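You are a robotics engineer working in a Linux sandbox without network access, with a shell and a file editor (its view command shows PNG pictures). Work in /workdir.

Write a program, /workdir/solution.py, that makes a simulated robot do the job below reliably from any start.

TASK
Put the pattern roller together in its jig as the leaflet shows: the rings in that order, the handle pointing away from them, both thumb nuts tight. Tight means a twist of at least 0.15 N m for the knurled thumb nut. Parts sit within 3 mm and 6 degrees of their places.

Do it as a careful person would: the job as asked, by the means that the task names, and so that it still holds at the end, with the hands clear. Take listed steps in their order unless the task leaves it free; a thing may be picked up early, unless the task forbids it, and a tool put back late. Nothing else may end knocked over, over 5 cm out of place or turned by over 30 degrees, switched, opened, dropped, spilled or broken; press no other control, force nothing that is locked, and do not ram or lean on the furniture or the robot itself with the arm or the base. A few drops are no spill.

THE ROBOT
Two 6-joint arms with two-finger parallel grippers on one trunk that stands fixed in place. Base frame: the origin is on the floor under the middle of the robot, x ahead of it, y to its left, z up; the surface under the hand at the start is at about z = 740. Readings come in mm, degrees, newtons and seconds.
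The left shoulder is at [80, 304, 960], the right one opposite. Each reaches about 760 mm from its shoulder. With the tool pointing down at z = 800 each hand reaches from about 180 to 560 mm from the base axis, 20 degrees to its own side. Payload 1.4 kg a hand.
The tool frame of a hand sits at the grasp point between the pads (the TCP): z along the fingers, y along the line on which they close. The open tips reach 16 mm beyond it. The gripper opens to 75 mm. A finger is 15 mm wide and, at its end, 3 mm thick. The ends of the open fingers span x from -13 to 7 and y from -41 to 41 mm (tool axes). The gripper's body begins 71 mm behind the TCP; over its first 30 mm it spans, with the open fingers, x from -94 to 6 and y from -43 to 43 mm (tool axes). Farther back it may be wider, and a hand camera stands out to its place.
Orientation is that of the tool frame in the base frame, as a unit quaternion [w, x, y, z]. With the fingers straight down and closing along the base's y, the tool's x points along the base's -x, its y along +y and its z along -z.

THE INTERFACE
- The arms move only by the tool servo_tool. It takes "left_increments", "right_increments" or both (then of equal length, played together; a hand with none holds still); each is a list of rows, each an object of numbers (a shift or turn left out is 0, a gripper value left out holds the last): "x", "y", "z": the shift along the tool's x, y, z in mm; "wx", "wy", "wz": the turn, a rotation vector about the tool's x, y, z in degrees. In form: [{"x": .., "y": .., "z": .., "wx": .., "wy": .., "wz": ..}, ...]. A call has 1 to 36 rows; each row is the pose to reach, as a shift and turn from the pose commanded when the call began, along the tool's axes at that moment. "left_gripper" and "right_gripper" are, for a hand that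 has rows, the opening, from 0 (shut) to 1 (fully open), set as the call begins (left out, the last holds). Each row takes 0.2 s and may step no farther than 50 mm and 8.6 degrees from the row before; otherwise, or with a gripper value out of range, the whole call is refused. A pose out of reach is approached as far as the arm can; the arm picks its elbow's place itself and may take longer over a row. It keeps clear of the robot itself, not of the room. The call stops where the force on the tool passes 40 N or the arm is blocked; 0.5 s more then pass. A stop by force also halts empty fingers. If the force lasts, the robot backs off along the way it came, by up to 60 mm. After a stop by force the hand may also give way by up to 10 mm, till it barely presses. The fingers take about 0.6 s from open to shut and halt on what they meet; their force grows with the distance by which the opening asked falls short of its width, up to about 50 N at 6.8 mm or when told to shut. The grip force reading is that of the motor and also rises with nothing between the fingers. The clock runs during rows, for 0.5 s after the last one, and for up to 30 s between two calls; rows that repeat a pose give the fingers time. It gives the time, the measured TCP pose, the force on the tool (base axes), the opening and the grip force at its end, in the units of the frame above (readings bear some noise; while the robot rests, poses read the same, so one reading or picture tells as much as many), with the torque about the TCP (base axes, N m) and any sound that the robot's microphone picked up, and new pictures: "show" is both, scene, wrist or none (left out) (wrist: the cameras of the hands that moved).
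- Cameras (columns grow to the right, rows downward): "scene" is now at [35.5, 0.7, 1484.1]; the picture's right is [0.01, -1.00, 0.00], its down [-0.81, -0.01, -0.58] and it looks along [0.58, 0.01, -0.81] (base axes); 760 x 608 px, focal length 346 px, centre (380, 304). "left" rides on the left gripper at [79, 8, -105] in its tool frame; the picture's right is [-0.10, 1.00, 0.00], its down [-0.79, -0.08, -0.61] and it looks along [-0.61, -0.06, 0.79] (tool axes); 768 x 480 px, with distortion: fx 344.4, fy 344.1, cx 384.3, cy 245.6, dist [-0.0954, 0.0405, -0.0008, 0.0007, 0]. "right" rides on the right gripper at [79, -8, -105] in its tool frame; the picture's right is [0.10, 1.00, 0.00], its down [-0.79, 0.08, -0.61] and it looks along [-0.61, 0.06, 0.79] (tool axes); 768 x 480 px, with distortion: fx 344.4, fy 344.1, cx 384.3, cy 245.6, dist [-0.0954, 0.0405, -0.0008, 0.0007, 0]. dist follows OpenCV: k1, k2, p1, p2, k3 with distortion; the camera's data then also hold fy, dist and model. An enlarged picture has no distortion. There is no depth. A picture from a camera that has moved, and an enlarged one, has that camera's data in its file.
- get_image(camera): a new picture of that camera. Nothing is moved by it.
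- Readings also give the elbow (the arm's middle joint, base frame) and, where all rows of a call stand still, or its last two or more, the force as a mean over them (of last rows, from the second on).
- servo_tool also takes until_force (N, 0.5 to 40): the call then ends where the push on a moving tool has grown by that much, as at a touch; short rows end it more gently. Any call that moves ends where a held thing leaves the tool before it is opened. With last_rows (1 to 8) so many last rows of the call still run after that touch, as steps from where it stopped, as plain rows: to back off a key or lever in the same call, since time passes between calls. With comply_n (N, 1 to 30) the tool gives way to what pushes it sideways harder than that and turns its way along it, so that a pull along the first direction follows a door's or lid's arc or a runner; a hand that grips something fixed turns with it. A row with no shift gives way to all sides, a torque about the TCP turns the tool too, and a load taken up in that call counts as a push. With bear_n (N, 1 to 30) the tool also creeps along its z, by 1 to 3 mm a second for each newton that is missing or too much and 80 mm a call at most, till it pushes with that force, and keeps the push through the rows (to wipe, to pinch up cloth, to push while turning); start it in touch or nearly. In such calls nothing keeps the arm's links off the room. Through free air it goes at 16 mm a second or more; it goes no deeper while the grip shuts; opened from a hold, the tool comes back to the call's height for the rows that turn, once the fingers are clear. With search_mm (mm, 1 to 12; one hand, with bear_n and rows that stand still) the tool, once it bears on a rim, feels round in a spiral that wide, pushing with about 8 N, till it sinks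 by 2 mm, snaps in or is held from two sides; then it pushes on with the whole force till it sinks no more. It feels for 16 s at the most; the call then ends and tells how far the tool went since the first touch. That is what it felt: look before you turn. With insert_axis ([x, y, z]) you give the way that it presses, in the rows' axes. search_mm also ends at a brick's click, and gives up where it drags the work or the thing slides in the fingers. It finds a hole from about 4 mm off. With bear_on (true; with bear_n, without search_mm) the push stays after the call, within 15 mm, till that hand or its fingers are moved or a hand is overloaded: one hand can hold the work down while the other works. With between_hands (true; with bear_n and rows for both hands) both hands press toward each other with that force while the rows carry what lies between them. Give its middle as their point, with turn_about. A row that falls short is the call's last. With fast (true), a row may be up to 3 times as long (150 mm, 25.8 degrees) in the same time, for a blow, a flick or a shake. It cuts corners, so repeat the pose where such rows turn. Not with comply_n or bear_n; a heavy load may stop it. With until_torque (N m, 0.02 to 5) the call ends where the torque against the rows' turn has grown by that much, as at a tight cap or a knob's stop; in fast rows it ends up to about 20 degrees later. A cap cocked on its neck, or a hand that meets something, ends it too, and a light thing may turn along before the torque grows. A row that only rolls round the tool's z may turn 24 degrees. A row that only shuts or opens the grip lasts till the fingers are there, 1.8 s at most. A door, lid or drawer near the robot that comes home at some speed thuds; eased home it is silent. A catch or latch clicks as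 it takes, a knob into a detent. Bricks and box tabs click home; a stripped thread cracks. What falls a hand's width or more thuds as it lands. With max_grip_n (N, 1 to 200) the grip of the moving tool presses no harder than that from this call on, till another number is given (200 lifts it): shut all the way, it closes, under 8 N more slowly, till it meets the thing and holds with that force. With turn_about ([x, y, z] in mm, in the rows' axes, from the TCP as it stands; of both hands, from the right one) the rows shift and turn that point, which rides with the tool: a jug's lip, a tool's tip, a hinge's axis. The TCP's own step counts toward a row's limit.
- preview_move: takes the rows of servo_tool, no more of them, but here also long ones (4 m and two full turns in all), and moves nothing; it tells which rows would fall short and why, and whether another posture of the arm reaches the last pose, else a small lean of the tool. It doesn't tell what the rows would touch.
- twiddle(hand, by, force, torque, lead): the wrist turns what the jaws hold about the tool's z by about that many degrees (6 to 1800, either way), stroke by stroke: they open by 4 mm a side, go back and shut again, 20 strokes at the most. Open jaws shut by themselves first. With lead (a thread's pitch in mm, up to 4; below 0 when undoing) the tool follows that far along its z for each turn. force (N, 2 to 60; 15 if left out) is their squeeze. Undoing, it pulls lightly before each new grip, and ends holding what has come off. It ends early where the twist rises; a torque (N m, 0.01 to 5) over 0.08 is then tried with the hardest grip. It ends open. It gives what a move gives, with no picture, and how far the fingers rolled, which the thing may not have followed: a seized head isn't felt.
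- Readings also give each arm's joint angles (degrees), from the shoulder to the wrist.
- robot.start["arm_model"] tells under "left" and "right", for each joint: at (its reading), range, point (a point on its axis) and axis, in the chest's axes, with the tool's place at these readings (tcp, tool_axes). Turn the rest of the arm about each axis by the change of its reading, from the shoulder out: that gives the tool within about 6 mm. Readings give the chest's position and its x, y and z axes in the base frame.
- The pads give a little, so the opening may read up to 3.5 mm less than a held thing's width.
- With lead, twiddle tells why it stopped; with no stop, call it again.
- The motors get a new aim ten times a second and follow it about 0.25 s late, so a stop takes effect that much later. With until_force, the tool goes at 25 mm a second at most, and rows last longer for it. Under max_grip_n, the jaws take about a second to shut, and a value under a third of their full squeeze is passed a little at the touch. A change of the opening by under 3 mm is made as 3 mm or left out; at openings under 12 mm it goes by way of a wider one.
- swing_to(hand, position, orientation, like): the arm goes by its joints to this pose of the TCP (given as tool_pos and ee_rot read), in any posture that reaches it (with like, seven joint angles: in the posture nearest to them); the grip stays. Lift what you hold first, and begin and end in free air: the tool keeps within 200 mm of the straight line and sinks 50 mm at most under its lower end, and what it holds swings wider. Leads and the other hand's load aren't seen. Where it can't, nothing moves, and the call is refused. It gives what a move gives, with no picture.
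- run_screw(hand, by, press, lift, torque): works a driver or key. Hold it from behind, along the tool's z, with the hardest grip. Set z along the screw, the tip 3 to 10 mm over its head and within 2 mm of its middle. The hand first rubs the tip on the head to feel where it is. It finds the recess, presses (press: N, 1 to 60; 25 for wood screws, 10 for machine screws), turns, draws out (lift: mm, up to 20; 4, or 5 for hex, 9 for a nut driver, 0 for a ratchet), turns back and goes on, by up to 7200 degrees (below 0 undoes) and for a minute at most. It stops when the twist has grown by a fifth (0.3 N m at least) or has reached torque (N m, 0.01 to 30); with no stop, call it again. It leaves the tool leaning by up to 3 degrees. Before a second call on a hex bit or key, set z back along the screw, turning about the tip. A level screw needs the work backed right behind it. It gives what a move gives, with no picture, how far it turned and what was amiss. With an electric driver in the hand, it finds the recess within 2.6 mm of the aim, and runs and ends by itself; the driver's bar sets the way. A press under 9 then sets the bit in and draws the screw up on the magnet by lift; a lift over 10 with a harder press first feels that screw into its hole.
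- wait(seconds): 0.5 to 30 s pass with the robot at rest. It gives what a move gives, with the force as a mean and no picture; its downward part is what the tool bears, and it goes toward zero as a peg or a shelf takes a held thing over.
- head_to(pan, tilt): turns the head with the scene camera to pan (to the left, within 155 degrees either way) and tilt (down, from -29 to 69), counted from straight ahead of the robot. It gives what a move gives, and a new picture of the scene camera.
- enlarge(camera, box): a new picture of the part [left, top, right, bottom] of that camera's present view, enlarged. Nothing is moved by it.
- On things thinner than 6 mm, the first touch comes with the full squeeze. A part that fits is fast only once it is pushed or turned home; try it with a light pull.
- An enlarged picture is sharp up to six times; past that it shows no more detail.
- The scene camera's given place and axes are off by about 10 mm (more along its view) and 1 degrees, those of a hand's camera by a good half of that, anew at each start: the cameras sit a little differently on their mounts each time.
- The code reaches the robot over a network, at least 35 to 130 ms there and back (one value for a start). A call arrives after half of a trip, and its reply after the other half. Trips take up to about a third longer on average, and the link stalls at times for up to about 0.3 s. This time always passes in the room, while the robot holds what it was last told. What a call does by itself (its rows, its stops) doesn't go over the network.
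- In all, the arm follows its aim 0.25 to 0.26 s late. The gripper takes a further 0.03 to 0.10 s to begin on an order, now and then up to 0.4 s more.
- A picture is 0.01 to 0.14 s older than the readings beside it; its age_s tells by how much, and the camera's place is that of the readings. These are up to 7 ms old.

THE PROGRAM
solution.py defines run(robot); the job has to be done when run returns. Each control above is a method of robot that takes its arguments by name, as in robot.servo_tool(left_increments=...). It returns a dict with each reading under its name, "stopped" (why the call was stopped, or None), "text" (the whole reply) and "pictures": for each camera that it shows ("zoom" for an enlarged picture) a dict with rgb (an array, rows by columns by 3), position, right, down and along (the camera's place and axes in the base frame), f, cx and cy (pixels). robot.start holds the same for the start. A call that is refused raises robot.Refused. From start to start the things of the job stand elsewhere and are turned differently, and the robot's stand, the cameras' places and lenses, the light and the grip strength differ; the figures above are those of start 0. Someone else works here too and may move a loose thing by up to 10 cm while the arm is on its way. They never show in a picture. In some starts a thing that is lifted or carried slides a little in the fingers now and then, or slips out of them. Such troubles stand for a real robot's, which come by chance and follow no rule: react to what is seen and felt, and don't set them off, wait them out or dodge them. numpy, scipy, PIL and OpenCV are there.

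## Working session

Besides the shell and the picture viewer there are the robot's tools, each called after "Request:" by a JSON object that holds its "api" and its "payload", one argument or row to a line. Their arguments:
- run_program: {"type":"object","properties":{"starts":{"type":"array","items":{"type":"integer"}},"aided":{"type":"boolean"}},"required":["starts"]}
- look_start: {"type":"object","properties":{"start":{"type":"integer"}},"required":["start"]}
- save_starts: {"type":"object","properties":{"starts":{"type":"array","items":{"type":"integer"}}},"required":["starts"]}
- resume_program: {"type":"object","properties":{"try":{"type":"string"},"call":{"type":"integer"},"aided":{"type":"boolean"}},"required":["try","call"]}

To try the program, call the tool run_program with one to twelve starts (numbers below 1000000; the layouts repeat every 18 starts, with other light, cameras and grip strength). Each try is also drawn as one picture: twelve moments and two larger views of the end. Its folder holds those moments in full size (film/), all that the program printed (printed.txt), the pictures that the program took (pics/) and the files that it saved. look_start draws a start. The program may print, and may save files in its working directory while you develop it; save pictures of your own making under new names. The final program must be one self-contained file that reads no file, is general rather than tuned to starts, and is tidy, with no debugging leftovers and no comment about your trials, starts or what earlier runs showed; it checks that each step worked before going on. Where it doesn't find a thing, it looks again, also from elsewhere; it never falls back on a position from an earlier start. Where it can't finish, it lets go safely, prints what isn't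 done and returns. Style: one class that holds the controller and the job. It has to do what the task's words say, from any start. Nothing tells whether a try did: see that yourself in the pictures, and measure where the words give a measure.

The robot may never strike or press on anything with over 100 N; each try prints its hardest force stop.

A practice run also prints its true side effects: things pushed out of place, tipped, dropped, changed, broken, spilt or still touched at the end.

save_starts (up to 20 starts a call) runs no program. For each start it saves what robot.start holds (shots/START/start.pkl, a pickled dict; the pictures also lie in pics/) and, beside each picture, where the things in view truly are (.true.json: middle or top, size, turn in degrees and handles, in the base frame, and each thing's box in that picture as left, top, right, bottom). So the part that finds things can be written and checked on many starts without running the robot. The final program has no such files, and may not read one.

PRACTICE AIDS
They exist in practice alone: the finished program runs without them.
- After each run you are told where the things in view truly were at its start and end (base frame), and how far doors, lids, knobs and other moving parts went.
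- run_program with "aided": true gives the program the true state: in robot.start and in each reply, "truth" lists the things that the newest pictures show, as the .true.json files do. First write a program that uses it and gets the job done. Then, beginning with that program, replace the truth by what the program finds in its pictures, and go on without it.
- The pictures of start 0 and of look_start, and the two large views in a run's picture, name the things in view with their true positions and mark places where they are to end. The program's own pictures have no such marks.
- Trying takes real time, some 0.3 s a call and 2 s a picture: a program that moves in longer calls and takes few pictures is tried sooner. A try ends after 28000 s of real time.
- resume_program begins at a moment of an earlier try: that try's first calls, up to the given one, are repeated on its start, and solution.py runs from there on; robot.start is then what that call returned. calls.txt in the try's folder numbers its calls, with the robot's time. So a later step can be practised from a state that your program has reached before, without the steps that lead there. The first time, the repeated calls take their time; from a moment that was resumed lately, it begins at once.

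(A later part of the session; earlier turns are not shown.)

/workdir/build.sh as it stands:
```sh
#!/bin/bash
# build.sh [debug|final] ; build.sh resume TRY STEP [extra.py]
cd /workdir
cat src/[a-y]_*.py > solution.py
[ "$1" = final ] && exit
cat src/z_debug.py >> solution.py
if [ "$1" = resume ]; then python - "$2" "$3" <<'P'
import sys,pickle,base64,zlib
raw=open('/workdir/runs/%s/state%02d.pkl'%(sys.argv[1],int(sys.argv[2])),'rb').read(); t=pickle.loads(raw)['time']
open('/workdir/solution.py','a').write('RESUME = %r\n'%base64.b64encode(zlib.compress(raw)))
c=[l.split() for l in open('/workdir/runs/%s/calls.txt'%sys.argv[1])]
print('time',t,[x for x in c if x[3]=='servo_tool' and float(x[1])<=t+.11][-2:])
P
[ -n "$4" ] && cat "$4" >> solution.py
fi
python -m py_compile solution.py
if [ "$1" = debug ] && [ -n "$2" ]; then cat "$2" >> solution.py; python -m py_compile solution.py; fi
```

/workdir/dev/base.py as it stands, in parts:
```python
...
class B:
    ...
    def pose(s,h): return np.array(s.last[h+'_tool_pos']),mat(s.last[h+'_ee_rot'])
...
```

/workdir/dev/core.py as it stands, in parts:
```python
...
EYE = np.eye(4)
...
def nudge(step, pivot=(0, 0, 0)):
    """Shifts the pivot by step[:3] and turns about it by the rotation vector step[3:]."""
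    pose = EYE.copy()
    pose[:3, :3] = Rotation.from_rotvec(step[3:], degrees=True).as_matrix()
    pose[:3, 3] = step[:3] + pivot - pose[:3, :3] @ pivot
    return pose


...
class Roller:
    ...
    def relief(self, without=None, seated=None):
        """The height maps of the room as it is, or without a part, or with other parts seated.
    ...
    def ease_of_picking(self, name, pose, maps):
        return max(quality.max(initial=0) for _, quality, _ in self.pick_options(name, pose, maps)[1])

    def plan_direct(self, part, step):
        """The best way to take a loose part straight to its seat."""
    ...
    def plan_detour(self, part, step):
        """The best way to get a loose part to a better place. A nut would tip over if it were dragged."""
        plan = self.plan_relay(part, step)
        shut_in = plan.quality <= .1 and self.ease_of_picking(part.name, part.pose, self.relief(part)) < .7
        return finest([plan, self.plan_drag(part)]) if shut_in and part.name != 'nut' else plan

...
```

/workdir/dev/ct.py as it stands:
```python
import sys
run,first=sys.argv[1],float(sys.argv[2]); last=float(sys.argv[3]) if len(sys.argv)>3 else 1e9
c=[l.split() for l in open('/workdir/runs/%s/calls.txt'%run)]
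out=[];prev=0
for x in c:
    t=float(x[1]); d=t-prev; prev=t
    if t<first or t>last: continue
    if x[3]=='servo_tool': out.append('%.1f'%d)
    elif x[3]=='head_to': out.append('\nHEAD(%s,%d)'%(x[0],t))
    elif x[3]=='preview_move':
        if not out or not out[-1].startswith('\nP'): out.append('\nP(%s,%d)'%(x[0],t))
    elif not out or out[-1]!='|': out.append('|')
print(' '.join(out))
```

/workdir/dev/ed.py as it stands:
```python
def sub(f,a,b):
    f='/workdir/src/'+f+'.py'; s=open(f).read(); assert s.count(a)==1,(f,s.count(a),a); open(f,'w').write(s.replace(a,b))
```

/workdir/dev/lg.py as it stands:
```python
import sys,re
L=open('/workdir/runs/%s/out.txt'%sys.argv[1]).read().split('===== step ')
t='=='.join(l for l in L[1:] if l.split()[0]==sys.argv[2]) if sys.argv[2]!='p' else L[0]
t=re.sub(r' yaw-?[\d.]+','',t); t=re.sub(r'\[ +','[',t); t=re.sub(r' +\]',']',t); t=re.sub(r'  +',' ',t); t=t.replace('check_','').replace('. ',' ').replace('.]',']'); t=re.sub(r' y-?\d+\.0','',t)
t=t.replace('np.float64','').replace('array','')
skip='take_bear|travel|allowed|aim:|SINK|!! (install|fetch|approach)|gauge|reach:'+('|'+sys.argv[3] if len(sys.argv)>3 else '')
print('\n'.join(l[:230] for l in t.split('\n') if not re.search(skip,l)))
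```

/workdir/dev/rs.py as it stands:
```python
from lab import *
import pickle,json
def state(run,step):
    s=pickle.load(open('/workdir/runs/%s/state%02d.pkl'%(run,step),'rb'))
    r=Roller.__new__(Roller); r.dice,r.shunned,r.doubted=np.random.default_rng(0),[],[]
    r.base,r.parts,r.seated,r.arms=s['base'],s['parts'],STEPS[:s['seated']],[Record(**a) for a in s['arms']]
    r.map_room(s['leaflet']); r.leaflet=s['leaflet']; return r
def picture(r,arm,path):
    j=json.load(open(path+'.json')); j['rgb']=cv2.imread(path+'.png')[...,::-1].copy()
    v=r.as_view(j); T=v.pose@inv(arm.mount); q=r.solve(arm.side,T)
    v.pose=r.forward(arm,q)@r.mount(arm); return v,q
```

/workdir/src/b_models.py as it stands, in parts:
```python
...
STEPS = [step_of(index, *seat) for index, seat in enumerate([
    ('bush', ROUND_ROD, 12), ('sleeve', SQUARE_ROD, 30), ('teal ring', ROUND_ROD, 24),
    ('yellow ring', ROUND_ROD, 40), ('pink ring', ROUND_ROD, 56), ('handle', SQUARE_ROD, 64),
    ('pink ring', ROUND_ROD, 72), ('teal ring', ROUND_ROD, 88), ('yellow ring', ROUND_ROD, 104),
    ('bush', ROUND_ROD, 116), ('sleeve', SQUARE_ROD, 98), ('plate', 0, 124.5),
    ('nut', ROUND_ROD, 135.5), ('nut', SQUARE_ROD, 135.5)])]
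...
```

```bash
cd /workdir/dev && python - <<'E'
from ed import sub
sub('i_look', """        if not found:
""", """        if not found:
            self.doubted = []
""")
E
cd .. && ./build.sh final && python -m py_compile solution.py && awk 'length>120' solution.py && diff final_v8.py solution.py; cp solution.py final_v9.py; cp -r src src_v9; df -h /workdir | tail -1
```

```text
160c160
< NUT = shape([lathe((-2.8, 11.9), (-1.5, 12.25), (5.7, 12.25), (7.05, 11.4)), lathe((-7, 7.1), (-2.8, 7.1))],
---
> NUT = shape([lathe((-2, 11.4), (-1.1, 12.25), (5.7, 12.25), (7.05, 11.4)), lathe((-7, 7.1), (-6.6, 7.5), (-2, 7.5))],
255a256,257
> # The agreement with a picture from which on a find may be a part, and that from which on it surely is one.
> LIKELY, CERTAIN = .6, .75
652c654
<             if plan[spot] < .1 or sum(score > .68 for score, _ in found) == wanted:
---
>             if plan[spot] < .1 or sum(score > CERTAIN for score, _ in found) == wanted:
658c660
<             if score > .6 and all(norm(pose[:3, 3] - other[:3, 3]) > 12 for _, other in found):
---
>             if score > LIKELY and all(norm(pose[:3, 3] - other[:3, 3]) > 12 for _, other in found):
1275c1277
<             found += [(.7, part.pose) for part in earlier
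---
>             found += [(CERTAIN - .02, part.pose) for part in earlier
1318a1321
>         found = []
1328,1331c1331,1337
<             for _, pose in self.detect(view, name, 1, self.world()[1:] + self.fingers(arm)):
<                 self.parts.append(Record(name=name, pose=pose))
<                 return
<         raise RuntimeError('it is nowhere to be seen')
---
>             found += self.detect(view, name, 1, self.world()[1:] + self.fingers(arm))
>             if any(score > CERTAIN for score, _ in found):
>                 break
>         if not found:
>             self.doubted = []
>             raise RuntimeError('it is nowhere to be seen')
>         self.parts.append(Record(name=name, pose=max(found, key=lambda item: item[0])[1]))
1497a1504
>                 self.doubted += [part.pose[:3, 3] for part in parts]
1618c1625,1627
<         """Runs a nut down its stud, stroke by stroke, till a new stroke meets the full twist at once."""
---
>         """Runs a nut down its stud, stroke by stroke, till a new stroke soon meets the full twist.
> 
>         The pads may slide some way round a tight nut before they bite, so each further stop may come later."""
1628c1637
<         unseen = total = 0.
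---
>         unseen = total = stops = 0
1633,1634c1642,1643
<                 turned, stopped = self.stroke(plan, part, 40, 4., until_torque=TIGHT)
<             unseen, total = unseen + turned, total + max(turned, 60)
---
>                 turned, stopped = self.stroke(plan, part, 45, 4., until_torque=TIGHT)
>             unseen, total, stops = unseen + turned, total + max(turned, 60), stops + 1 if stopped else 0
1637c1646
<             if stopped and turned < 18 and height < 1.2:
---
>             if turned < 18 * stops and height < 1.2:
1704c1713
<         for attempt in range(7):
---
>         for attempt in range(10):
/dev/vda        252G  5.5G   76G   7% /
```

Request:
{"api": "run_program", "payload": {
  "starts": [56,57,58,62,68,66]
}}

```text
start 56: the program ran to its end; ended at 1259 s after 1037 calls; force stops 0; side effects: none; picture: runs/040_start56/film.png
truly, at the start (base frame, mm): white bush middle [347.0, 44.0, 756.0], turned -63.0 degrees; teal pattern ring middle [405.0, 297.0, 760.0], turned -84.0 degrees; yellow pattern ring middle [564.0, 84.0, 760.0], turned 172.0 degrees; pink pattern ring middle [418.0, 172.0, 760.0], turned -50.0 degrees; pink pattern ring middle [417.0, 94.0, 760.0], turned -95.0 degrees; teal pattern ring middle [515.0, 320.0, 760.0], turned 144.0 degrees; yellow pattern ring middle [318.0, 169.0, 760.0], turned 36.0 degrees; white bush middle [563.0, -19.0, 756.0], turned 143.0 degrees; black sleeve middle [398.0, -314.0, 774.0], turned -41.0 degrees; black sleeve middle [349.0, -236.0, 774.0], turned 29.0 degrees; wooden handle middle [508.0, -204.0, 764.0], turned -120.0 degrees; side plate middle [400.0, -230.0, 761.0], turned -87.0 degrees; knurled thumb nut middle [427.0, -105.0, 759.0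], turned 40.0 degrees; knurled thumb nut middle [487.0, -87.0, 759.0], turned -4.0 degrees; roller frame middle [470.0, -10.0, 823.0], turned -90.0 degrees; roller project board middle [435.0, -30.0, 753.0], turned -90.0 degrees
truly, at the end (base frame, mm): white bush middle [470.0, 15.0, 764.0], turned -150.0 degrees; teal pattern ring middle [470.0, 15.0, 776.0], turned -161.0 degrees; yellow pattern ring middle [470.0, 15.0, 792.0], turned 92.0 degrees; pink pattern ring middle [469.0, 15.0, 808.0], turned -130.0 degrees; pink pattern ring middle [470.0, 15.0, 824.0], turned -174.0 degrees; teal pattern ring middle [470.0, 15.0, 840.0], turned 54.0 degrees; yellow pattern ring middle [470.0, 15.0, 856.0], turned -75.0 degrees; white bush middle [470.0, 15.0, 868.0], turned 122.0 degrees; black sleeve middle [470.0, -35.0, 782.0], turned -38.0 degrees; black sleeve middle [470.0, -34.0, 850.0], turned 32.0 degrees; wooden handle middle [471.0, -86.0, 816.0], turned -89.0 degrees; side plate middle [470.0, -11.0, 877.0], turned -91.0 degrees; knurled thumb nut middle [470.0, -35.0, 888.0], turned -75.0 degrees; knurled thumb nut middle [470.0, 15.0, 888.0], turned 7.0 degrees
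Step 9, yellow ring: it slipped out of the fingers
Step 12, plate: it slipped out of the fingers
The roller is put together and both nuts are tight.

start 57: the program ran to its end; ended at 1258 s after 937 calls; force stops 0; side effects: none; picture: runs/040_start57/film.png
truly, at the start (base frame, mm): white bush middle [441.0, 29.0, 756.0], turned -75.0 degrees; teal pattern ring middle [254.0, 181.0, 760.0], turned 116.0 degrees; yellow pattern ring middle [495.0, 71.0, 760.0], turned -155.0 degrees; pink pattern ring middle [408.0, 127.0, 760.0], turned -95.0 degrees; pink pattern ring middle [341.0, 11.0, 760.0], turned 104.0 degrees; teal pattern ring middle [528.0, 217.0, 760.0], turned -21.0 degrees; yellow pattern ring middle [216.0, 91.0, 754.0], turned -34.0 degrees; white bush middle [463.0, -57.0, 756.0], turned 107.0 degrees; black sleeve middle [454.0, -304.0, 774.0], turned -48.0 degrees; black sleeve middle [451.0, -345.0, 774.0], turned 144.0 degrees; wooden handle middle [491.0, -420.0, 764.0], turned 33.0 degrees; side plate middle [350.0, -280.0, 761.0], turned -87.0 degrees; knurled thumb nut middle [527.0, -184.0, 759.0], turned -56.0 degrees; knurled thumb nut middle [342.0, -202.0, 759.0], turned -131.0 degrees; roller frame middle [420.0, -60.0, 823.0], turned -90.0 degrees; roller project board middle [385.0, -80.0, 753.0], turned -90.0 degrees
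truly, at the end (base frame, mm): white bush middle [420.0, -35.0, 764.0], turned -12.0 degrees; teal pattern ring middle [420.0, -35.0, 776.0], turned 116.0 degrees; yellow pattern ring middle [420.0, -35.0, 792.0], turned 111.0 degrees; pink pattern ring middle [420.0, -35.0, 808.0], turned -74.0 degrees; pink pattern ring middle [419.0, -35.0, 824.0], turned 163.0 degrees; teal pattern ring middle [420.0, -35.0, 840.0], turned -89.0 degrees; yellow pattern ring middle [420.0, -35.0, 856.0], turned -84.0 degrees; white bush middle [420.0, -35.0, 868.0], turned 56.0 degrees; black sleeve middle [420.0, -86.0, 782.0], turned -144.0 degrees; black sleeve middle [420.0, -85.0, 850.0], turned 122.0 degrees; wooden handle middle [421.0, -136.0, 816.0], turned -89.0 degrees; side plate middle [420.0, -60.0, 877.0], turned -89.0 degrees; knurled thumb nut middle [420.0, -85.0, 888.0], turned -153.0 degrees; knurled thumb nut middle [420.0, -35.0, 888.0], turned -158.0 degrees; spotted cloth middle [582.0, 421.0, 755.0], its own corners [[718.0, 491.0, 741.0], [503.0, 501.0, 741.0], [455.0, 343.0, 741.0], [698.0, 354.0, 742.0]], 38% lying open; teal t-shirt middle [579.0, -596.0, 772.0], its own corners (two of the hem, then the upper outer ends) [[492.0, -603.0, 742.0], [564.0, -591.0, 741.0], [624.0, -694.0, 741.0], [520.0, -520.0, 741.0]], the middle of its top edge [666.0, -619.0, 742.0], 21% lying open
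The roller is put together and both nuts are tight.

start 58: the program ran to its end; ended at 1271 s after 961 calls; force stops 0; side effects: none; picture: runs/040_start58/film.png
truly, at the start (base frame, mm): white bush middle [513.0, 175.0, 756.0], turned -178.0 degrees; teal pattern ring middle [382.0, 357.0, 760.0], turned -18.0 degrees; yellow pattern ring middle [353.0, 68.0, 760.0], turned -35.0 degrees; pink pattern ring middle [503.0, 289.0, 760.0], turned -132.0 degrees; pink pattern ring middle [617.0, 220.0, 760.0], turned 78.0 degrees; yellow pattern ring middle [349.0, 267.0, 760.0], turned 179.0 degrees; white bush middle [599.0, 46.0, 756.0], turned 137.0 degrees; black sleeve middle [600.0, -280.0, 774.0], turned 124.0 degrees; black sleeve middle [456.0, -198.0, 774.0], turned -114.0 degrees; wooden handle middle [510.0, -131.0, 764.0], turned -93.0 degrees; side plate middle [450.0, -130.0, 761.0], turned -87.0 degrees; knurled thumb nut middle [571.0, -45.0, 759.0], turned -35.0 degrees; knurled thumb nut middle [625.0, -87.0, 759.0], turned -143.0 degrees; roller frame middle [520.0, 90.0, 823.0], turned -90.0 degrees; roller project board middle [485.0, 70.0, 753.0], turned -90.0 degrees
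truly, at the end (base frame, mm): white bush middle [520.0, 115.0, 764.0], turned -178.0 degrees; teal pattern ring middle [521.0, 115.0, 840.0], turned -78.0 degrees; yellow pattern ring middle [521.0, 115.0, 856.0], turned -97.0 degrees; pink pattern ring middle [520.0, 115.0, 808.0], turned 158.0 degrees; pink pattern ring middle [520.0, 115.0, 824.0], turned 7.0 degrees; teal pattern ring middle [520.0, 115.0, 776.0], turned -163.0 degrees; yellow pattern ring middle [520.0, 115.0, 792.0], turned 98.0 degrees; white bush middle [521.0, 115.0, 868.0], turned 144.0 degrees; black sleeve middle [520.0, 65.0, 850.0], turned 132.0 degrees; black sleeve middle [520.0, 65.0, 782.0], turned -62.0 degrees; wooden handle middle [520.0, 14.0, 816.0], turned -90.0 degrees; side plate middle [520.0, 89.0, 877.0], turned -91.0 degrees; knurled thumb nut middle [520.0, 65.0, 888.0], turned -143.0 degrees; knurled thumb nut middle [520.0, 115.0, 888.0], turned -136.0 degrees
Step 5, pink ring: it is not where it was
The roller is put together and both nuts are tight.

start 62: the program ran to its end; ended at 1288 s after 1069 calls; force stops 0; side effects: none; picture: runs/040_start62/film.png
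truly, at the start (base frame, mm): white bush middle [461.0, 165.0, 756.0], turned 72.0 degrees; teal pattern ring middle [363.0, 411.0, 756.0], turned 51.0 degrees; yellow pattern ring middle [559.0, 190.0, 760.0], turned 53.0 degrees; pink pattern ring middle [466.0, 228.0, 760.0], turned -166.0 degrees; pink pattern ring middle [521.0, 107.0, 760.0], turned -2.0 degrees; teal pattern ring middle [459.0, 383.0, 760.0], turned 168.0 degrees; yellow pattern ring middle [278.0, 213.0, 757.0], turned 60.0 degrees; white bush middle [504.0, -38.0, 756.0], turned -153.0 degrees; black sleeve middle [315.0, -235.0, 774.0], turned 92.0 degrees; black sleeve middle [540.0, -146.0, 774.0], turned 84.0 degrees; wooden handle middle [479.0, -258.0, 764.0], turned 58.0 degrees; side plate middle [400.0, -180.0, 761.0], turned -87.0 degrees; knurled thumb nut middle [537.0, -104.0, 759.0], turned 68.0 degrees; knurled thumb nut middle [325.0, 13.0, 759.0], turned -92.0 degrees; roller frame middle [470.0, 40.0, 823.0], turned -90.0 degrees; roller project board middle [435.0, 20.0, 753.0], turned -90.0 degrees
truly, at the end (base frame, mm): white bush middle [470.0, 64.0, 764.0], turned -19.0 degrees; teal pattern ring middle [470.0, 65.0, 840.0], turned 118.0 degrees; yellow pattern ring middle [470.0, 65.0, 792.0], turned -16.0 degrees; pink pattern ring middle [470.0, 65.0, 808.0], turned 123.0 degrees; pink pattern ring middle [470.0, 65.0, 824.0], turned -3.0 degrees; teal pattern ring middle [470.0, 65.0, 776.0], turned 37.0 degrees; yellow pattern ring middle [470.0, 65.0, 856.0], turned -106.0 degrees; white bush middle [470.0, 65.0, 868.0], turned 90.0 degrees; black sleeve middle [470.0, 15.0, 782.0], turned 77.0 degrees; black sleeve middle [470.0, 15.0, 850.0], turned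 78.0 degrees; wooden handle middle [470.0, -36.0, 816.0], turned -89.0 degrees; side plate middle [470.0, 40.0, 877.0], turned -89.0 degrees; knurled thumb nut middle [470.0, 15.0, 888.0], turned 53.0 degrees; knurled thumb nut middle [470.0, 65.0, 888.0], turned -163.0 degrees
Step 8, teal ring: it is not where it was
The roller is put together and both nuts are tight.

start 68: the program ran to its end; ended at 1124 s after 884 calls; force stops 0; side effects: none; picture: runs/040_start68/film.png
truly, at the start (base frame, mm): white bush middle [476.0, 144.0, 756.0], turned 34.0 degrees; teal pattern ring middle [357.0, 432.0, 760.0], turned 30.0 degrees; yellow pattern ring middle [241.0, 143.0, 760.0], turned 178.0 degrees; pink pattern ring middle [468.0, 280.0, 760.0], turned 37.0 degrees; pink pattern ring middle [237.0, 49.0, 760.0], turned 174.0 degrees; teal pattern ring middle [480.0, 384.0, 760.0], turned 124.0 degrees; yellow pattern ring middle [229.0, 290.0, 758.0], turned 78.0 degrees; white bush middle [326.0, 138.0, 756.0], turned 89.0 degrees; black sleeve middle [284.0, -202.0, 774.0], turned -146.0 degrees; black sleeve middle [300.0, -81.0, 774.0], turned -142.0 degrees; wooden handle middle [410.0, -131.0, 764.0], turned -93.0 degrees; side plate middle [350.0, -130.0, 761.0], turned -87.0 degrees; knurled thumb nut middle [304.0, 51.0, 759.0], turned -117.0 degrees; knurled thumb nut middle [290.0, -2.0, 759.0], turned -111.0 degrees; roller frame middle [420.0, 90.0, 823.0], turned -90.0 degrees; roller project board middle [385.0, 70.0, 753.0], turned -90.0 degrees
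truly, at the end (base frame, mm): white bush middle [420.0, 115.0, 868.0], turned 16.0 degrees; teal pattern ring middle [420.0, 115.0, 840.0], turned -60.0 degrees; yellow pattern ring middle [420.0, 115.0, 792.0], turned 169.0 degrees; pink pattern ring middle [419.0, 115.0, 824.0], turned 157.0 degrees; pink pattern ring middle [420.0, 115.0, 808.0], turned 176.0 degrees; teal pattern ring middle [420.0, 115.0, 776.0], turned 35.0 degrees; yellow pattern ring middle [420.0, 115.0, 856.0], turned 165.0 degrees; white bush middle [420.0, 115.0, 764.0], turned 51.0 degrees; black sleeve middle [420.0, 65.0, 782.0], turned -154.0 degrees; black sleeve middle [420.0, 65.0, 850.0], turned -86.0 degrees; wooden handle middle [421.0, 14.0, 816.0], turned -89.0 degrees; side plate middle [420.0, 90.0, 877.0], turned -90.0 degrees; knurled thumb nut middle [420.0, 65.0, 888.0], turned -103.0 degrees; knurled thumb nut middle [420.0, 115.0, 888.0], turned -99.0 degrees; teal t-shirt middle [579.0, -446.0, 772.0], its own corners (two of the hem, then the upper outer ends) [[491.0, -453.0, 742.0], [564.0, -441.0, 741.0], [624.0, -544.0, 741.0], [520.0, -370.0, 741.0]], the middle of its top edge [666.0, -469.0, 742.0], 21% lying open; roller frame middle [420.0, 90.0, 823.0], turned -89.0 degrees
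Step 6, handle: it is not to be seen on its rod
Step 9, yellow ring: no hand can take it to its seat
The roller is put together and both nuts are tight.

start 66: the program ran to its end; ended at 1312 s after 1064 calls; force stops 0; side effects: none; picture: runs/040_start66/film.png
truly, at the start (base frame, mm): white bush middle [607.0, 92.0, 756.0], turned -57.0 degrees; teal pattern ring middle [380.0, 391.0, 760.0], turned 22.0 degrees; yellow pattern ring middle [337.0, 29.0, 760.0], turned 9.0 degrees; pink pattern ring middle [503.0, 181.0, 760.0], turned 119.0 degrees; pink pattern ring middle [455.0, 111.0, 760.0], turned -13.0 degrees; teal pattern ring middle [465.0, 316.0, 760.0], turned 104.0 degrees; yellow pattern ring middle [378.0, 188.0, 760.0], turned -166.0 degrees; white bush middle [613.0, -81.0, 756.0], turned -8.0 degrees; black sleeve middle [554.0, -265.0, 774.0], turned -116.0 degrees; black sleeve middle [603.0, -255.0, 774.0], turned -172.0 degrees; wooden handle middle [530.0, -319.0, 764.0], turned -173.0 degrees; side plate middle [450.0, -180.0, 761.0], turned -87.0 degrees; knurled thumb nut middle [472.0, -63.0, 759.0], turned -49.0 degrees; knurled thumb nut middle [563.0, -22.0, 759.0], turned 143.0 degrees; roller frame middle [520.0, 40.0, 823.0], turned -90.0 degrees; roller project board middle [485.0, 20.0, 753.0], turned -90.0 degrees
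truly, at the end (base frame, mm): white bush middle [520.0, 65.0, 764.0], turned -95.0 degrees; teal pattern ring middle [520.0, 65.0, 840.0], turned -29.0 degrees; yellow pattern ring middle [520.0, 65.0, 856.0], turned -48.0 degrees; pink pattern ring middle [520.0, 65.0, 808.0], turned 149.0 degrees; pink pattern ring middle [520.0, 65.0, 824.0], turned -23.0 degrees; teal pattern ring middle [520.0, 65.0, 776.0], turned 25.0 degrees; yellow pattern ring middle [520.0, 65.0, 792.0], turned 125.0 degrees; white bush middle [520.0, 65.0, 868.0], turned 14.0 degrees; black sleeve middle [520.0, 15.0, 850.0], turned -99.0 degrees; black sleeve middle [520.0, 14.0, 782.0], turned 150.0 degrees; wooden handle middle [521.0, -36.0, 816.0], turned -89.0 degrees; side plate middle [520.0, 40.0, 877.0], turned -90.0 degrees; knurled thumb nut middle [520.0, 15.0, 888.0], turned -152.0 degrees; knurled thumb nut middle [520.0, 65.0, 888.0], turned 24.0 degrees
Making room: it slipped out of the fingers
Step 12, plate: it slipped out of the fingers
The roller is put together and both nuts are tight.
```

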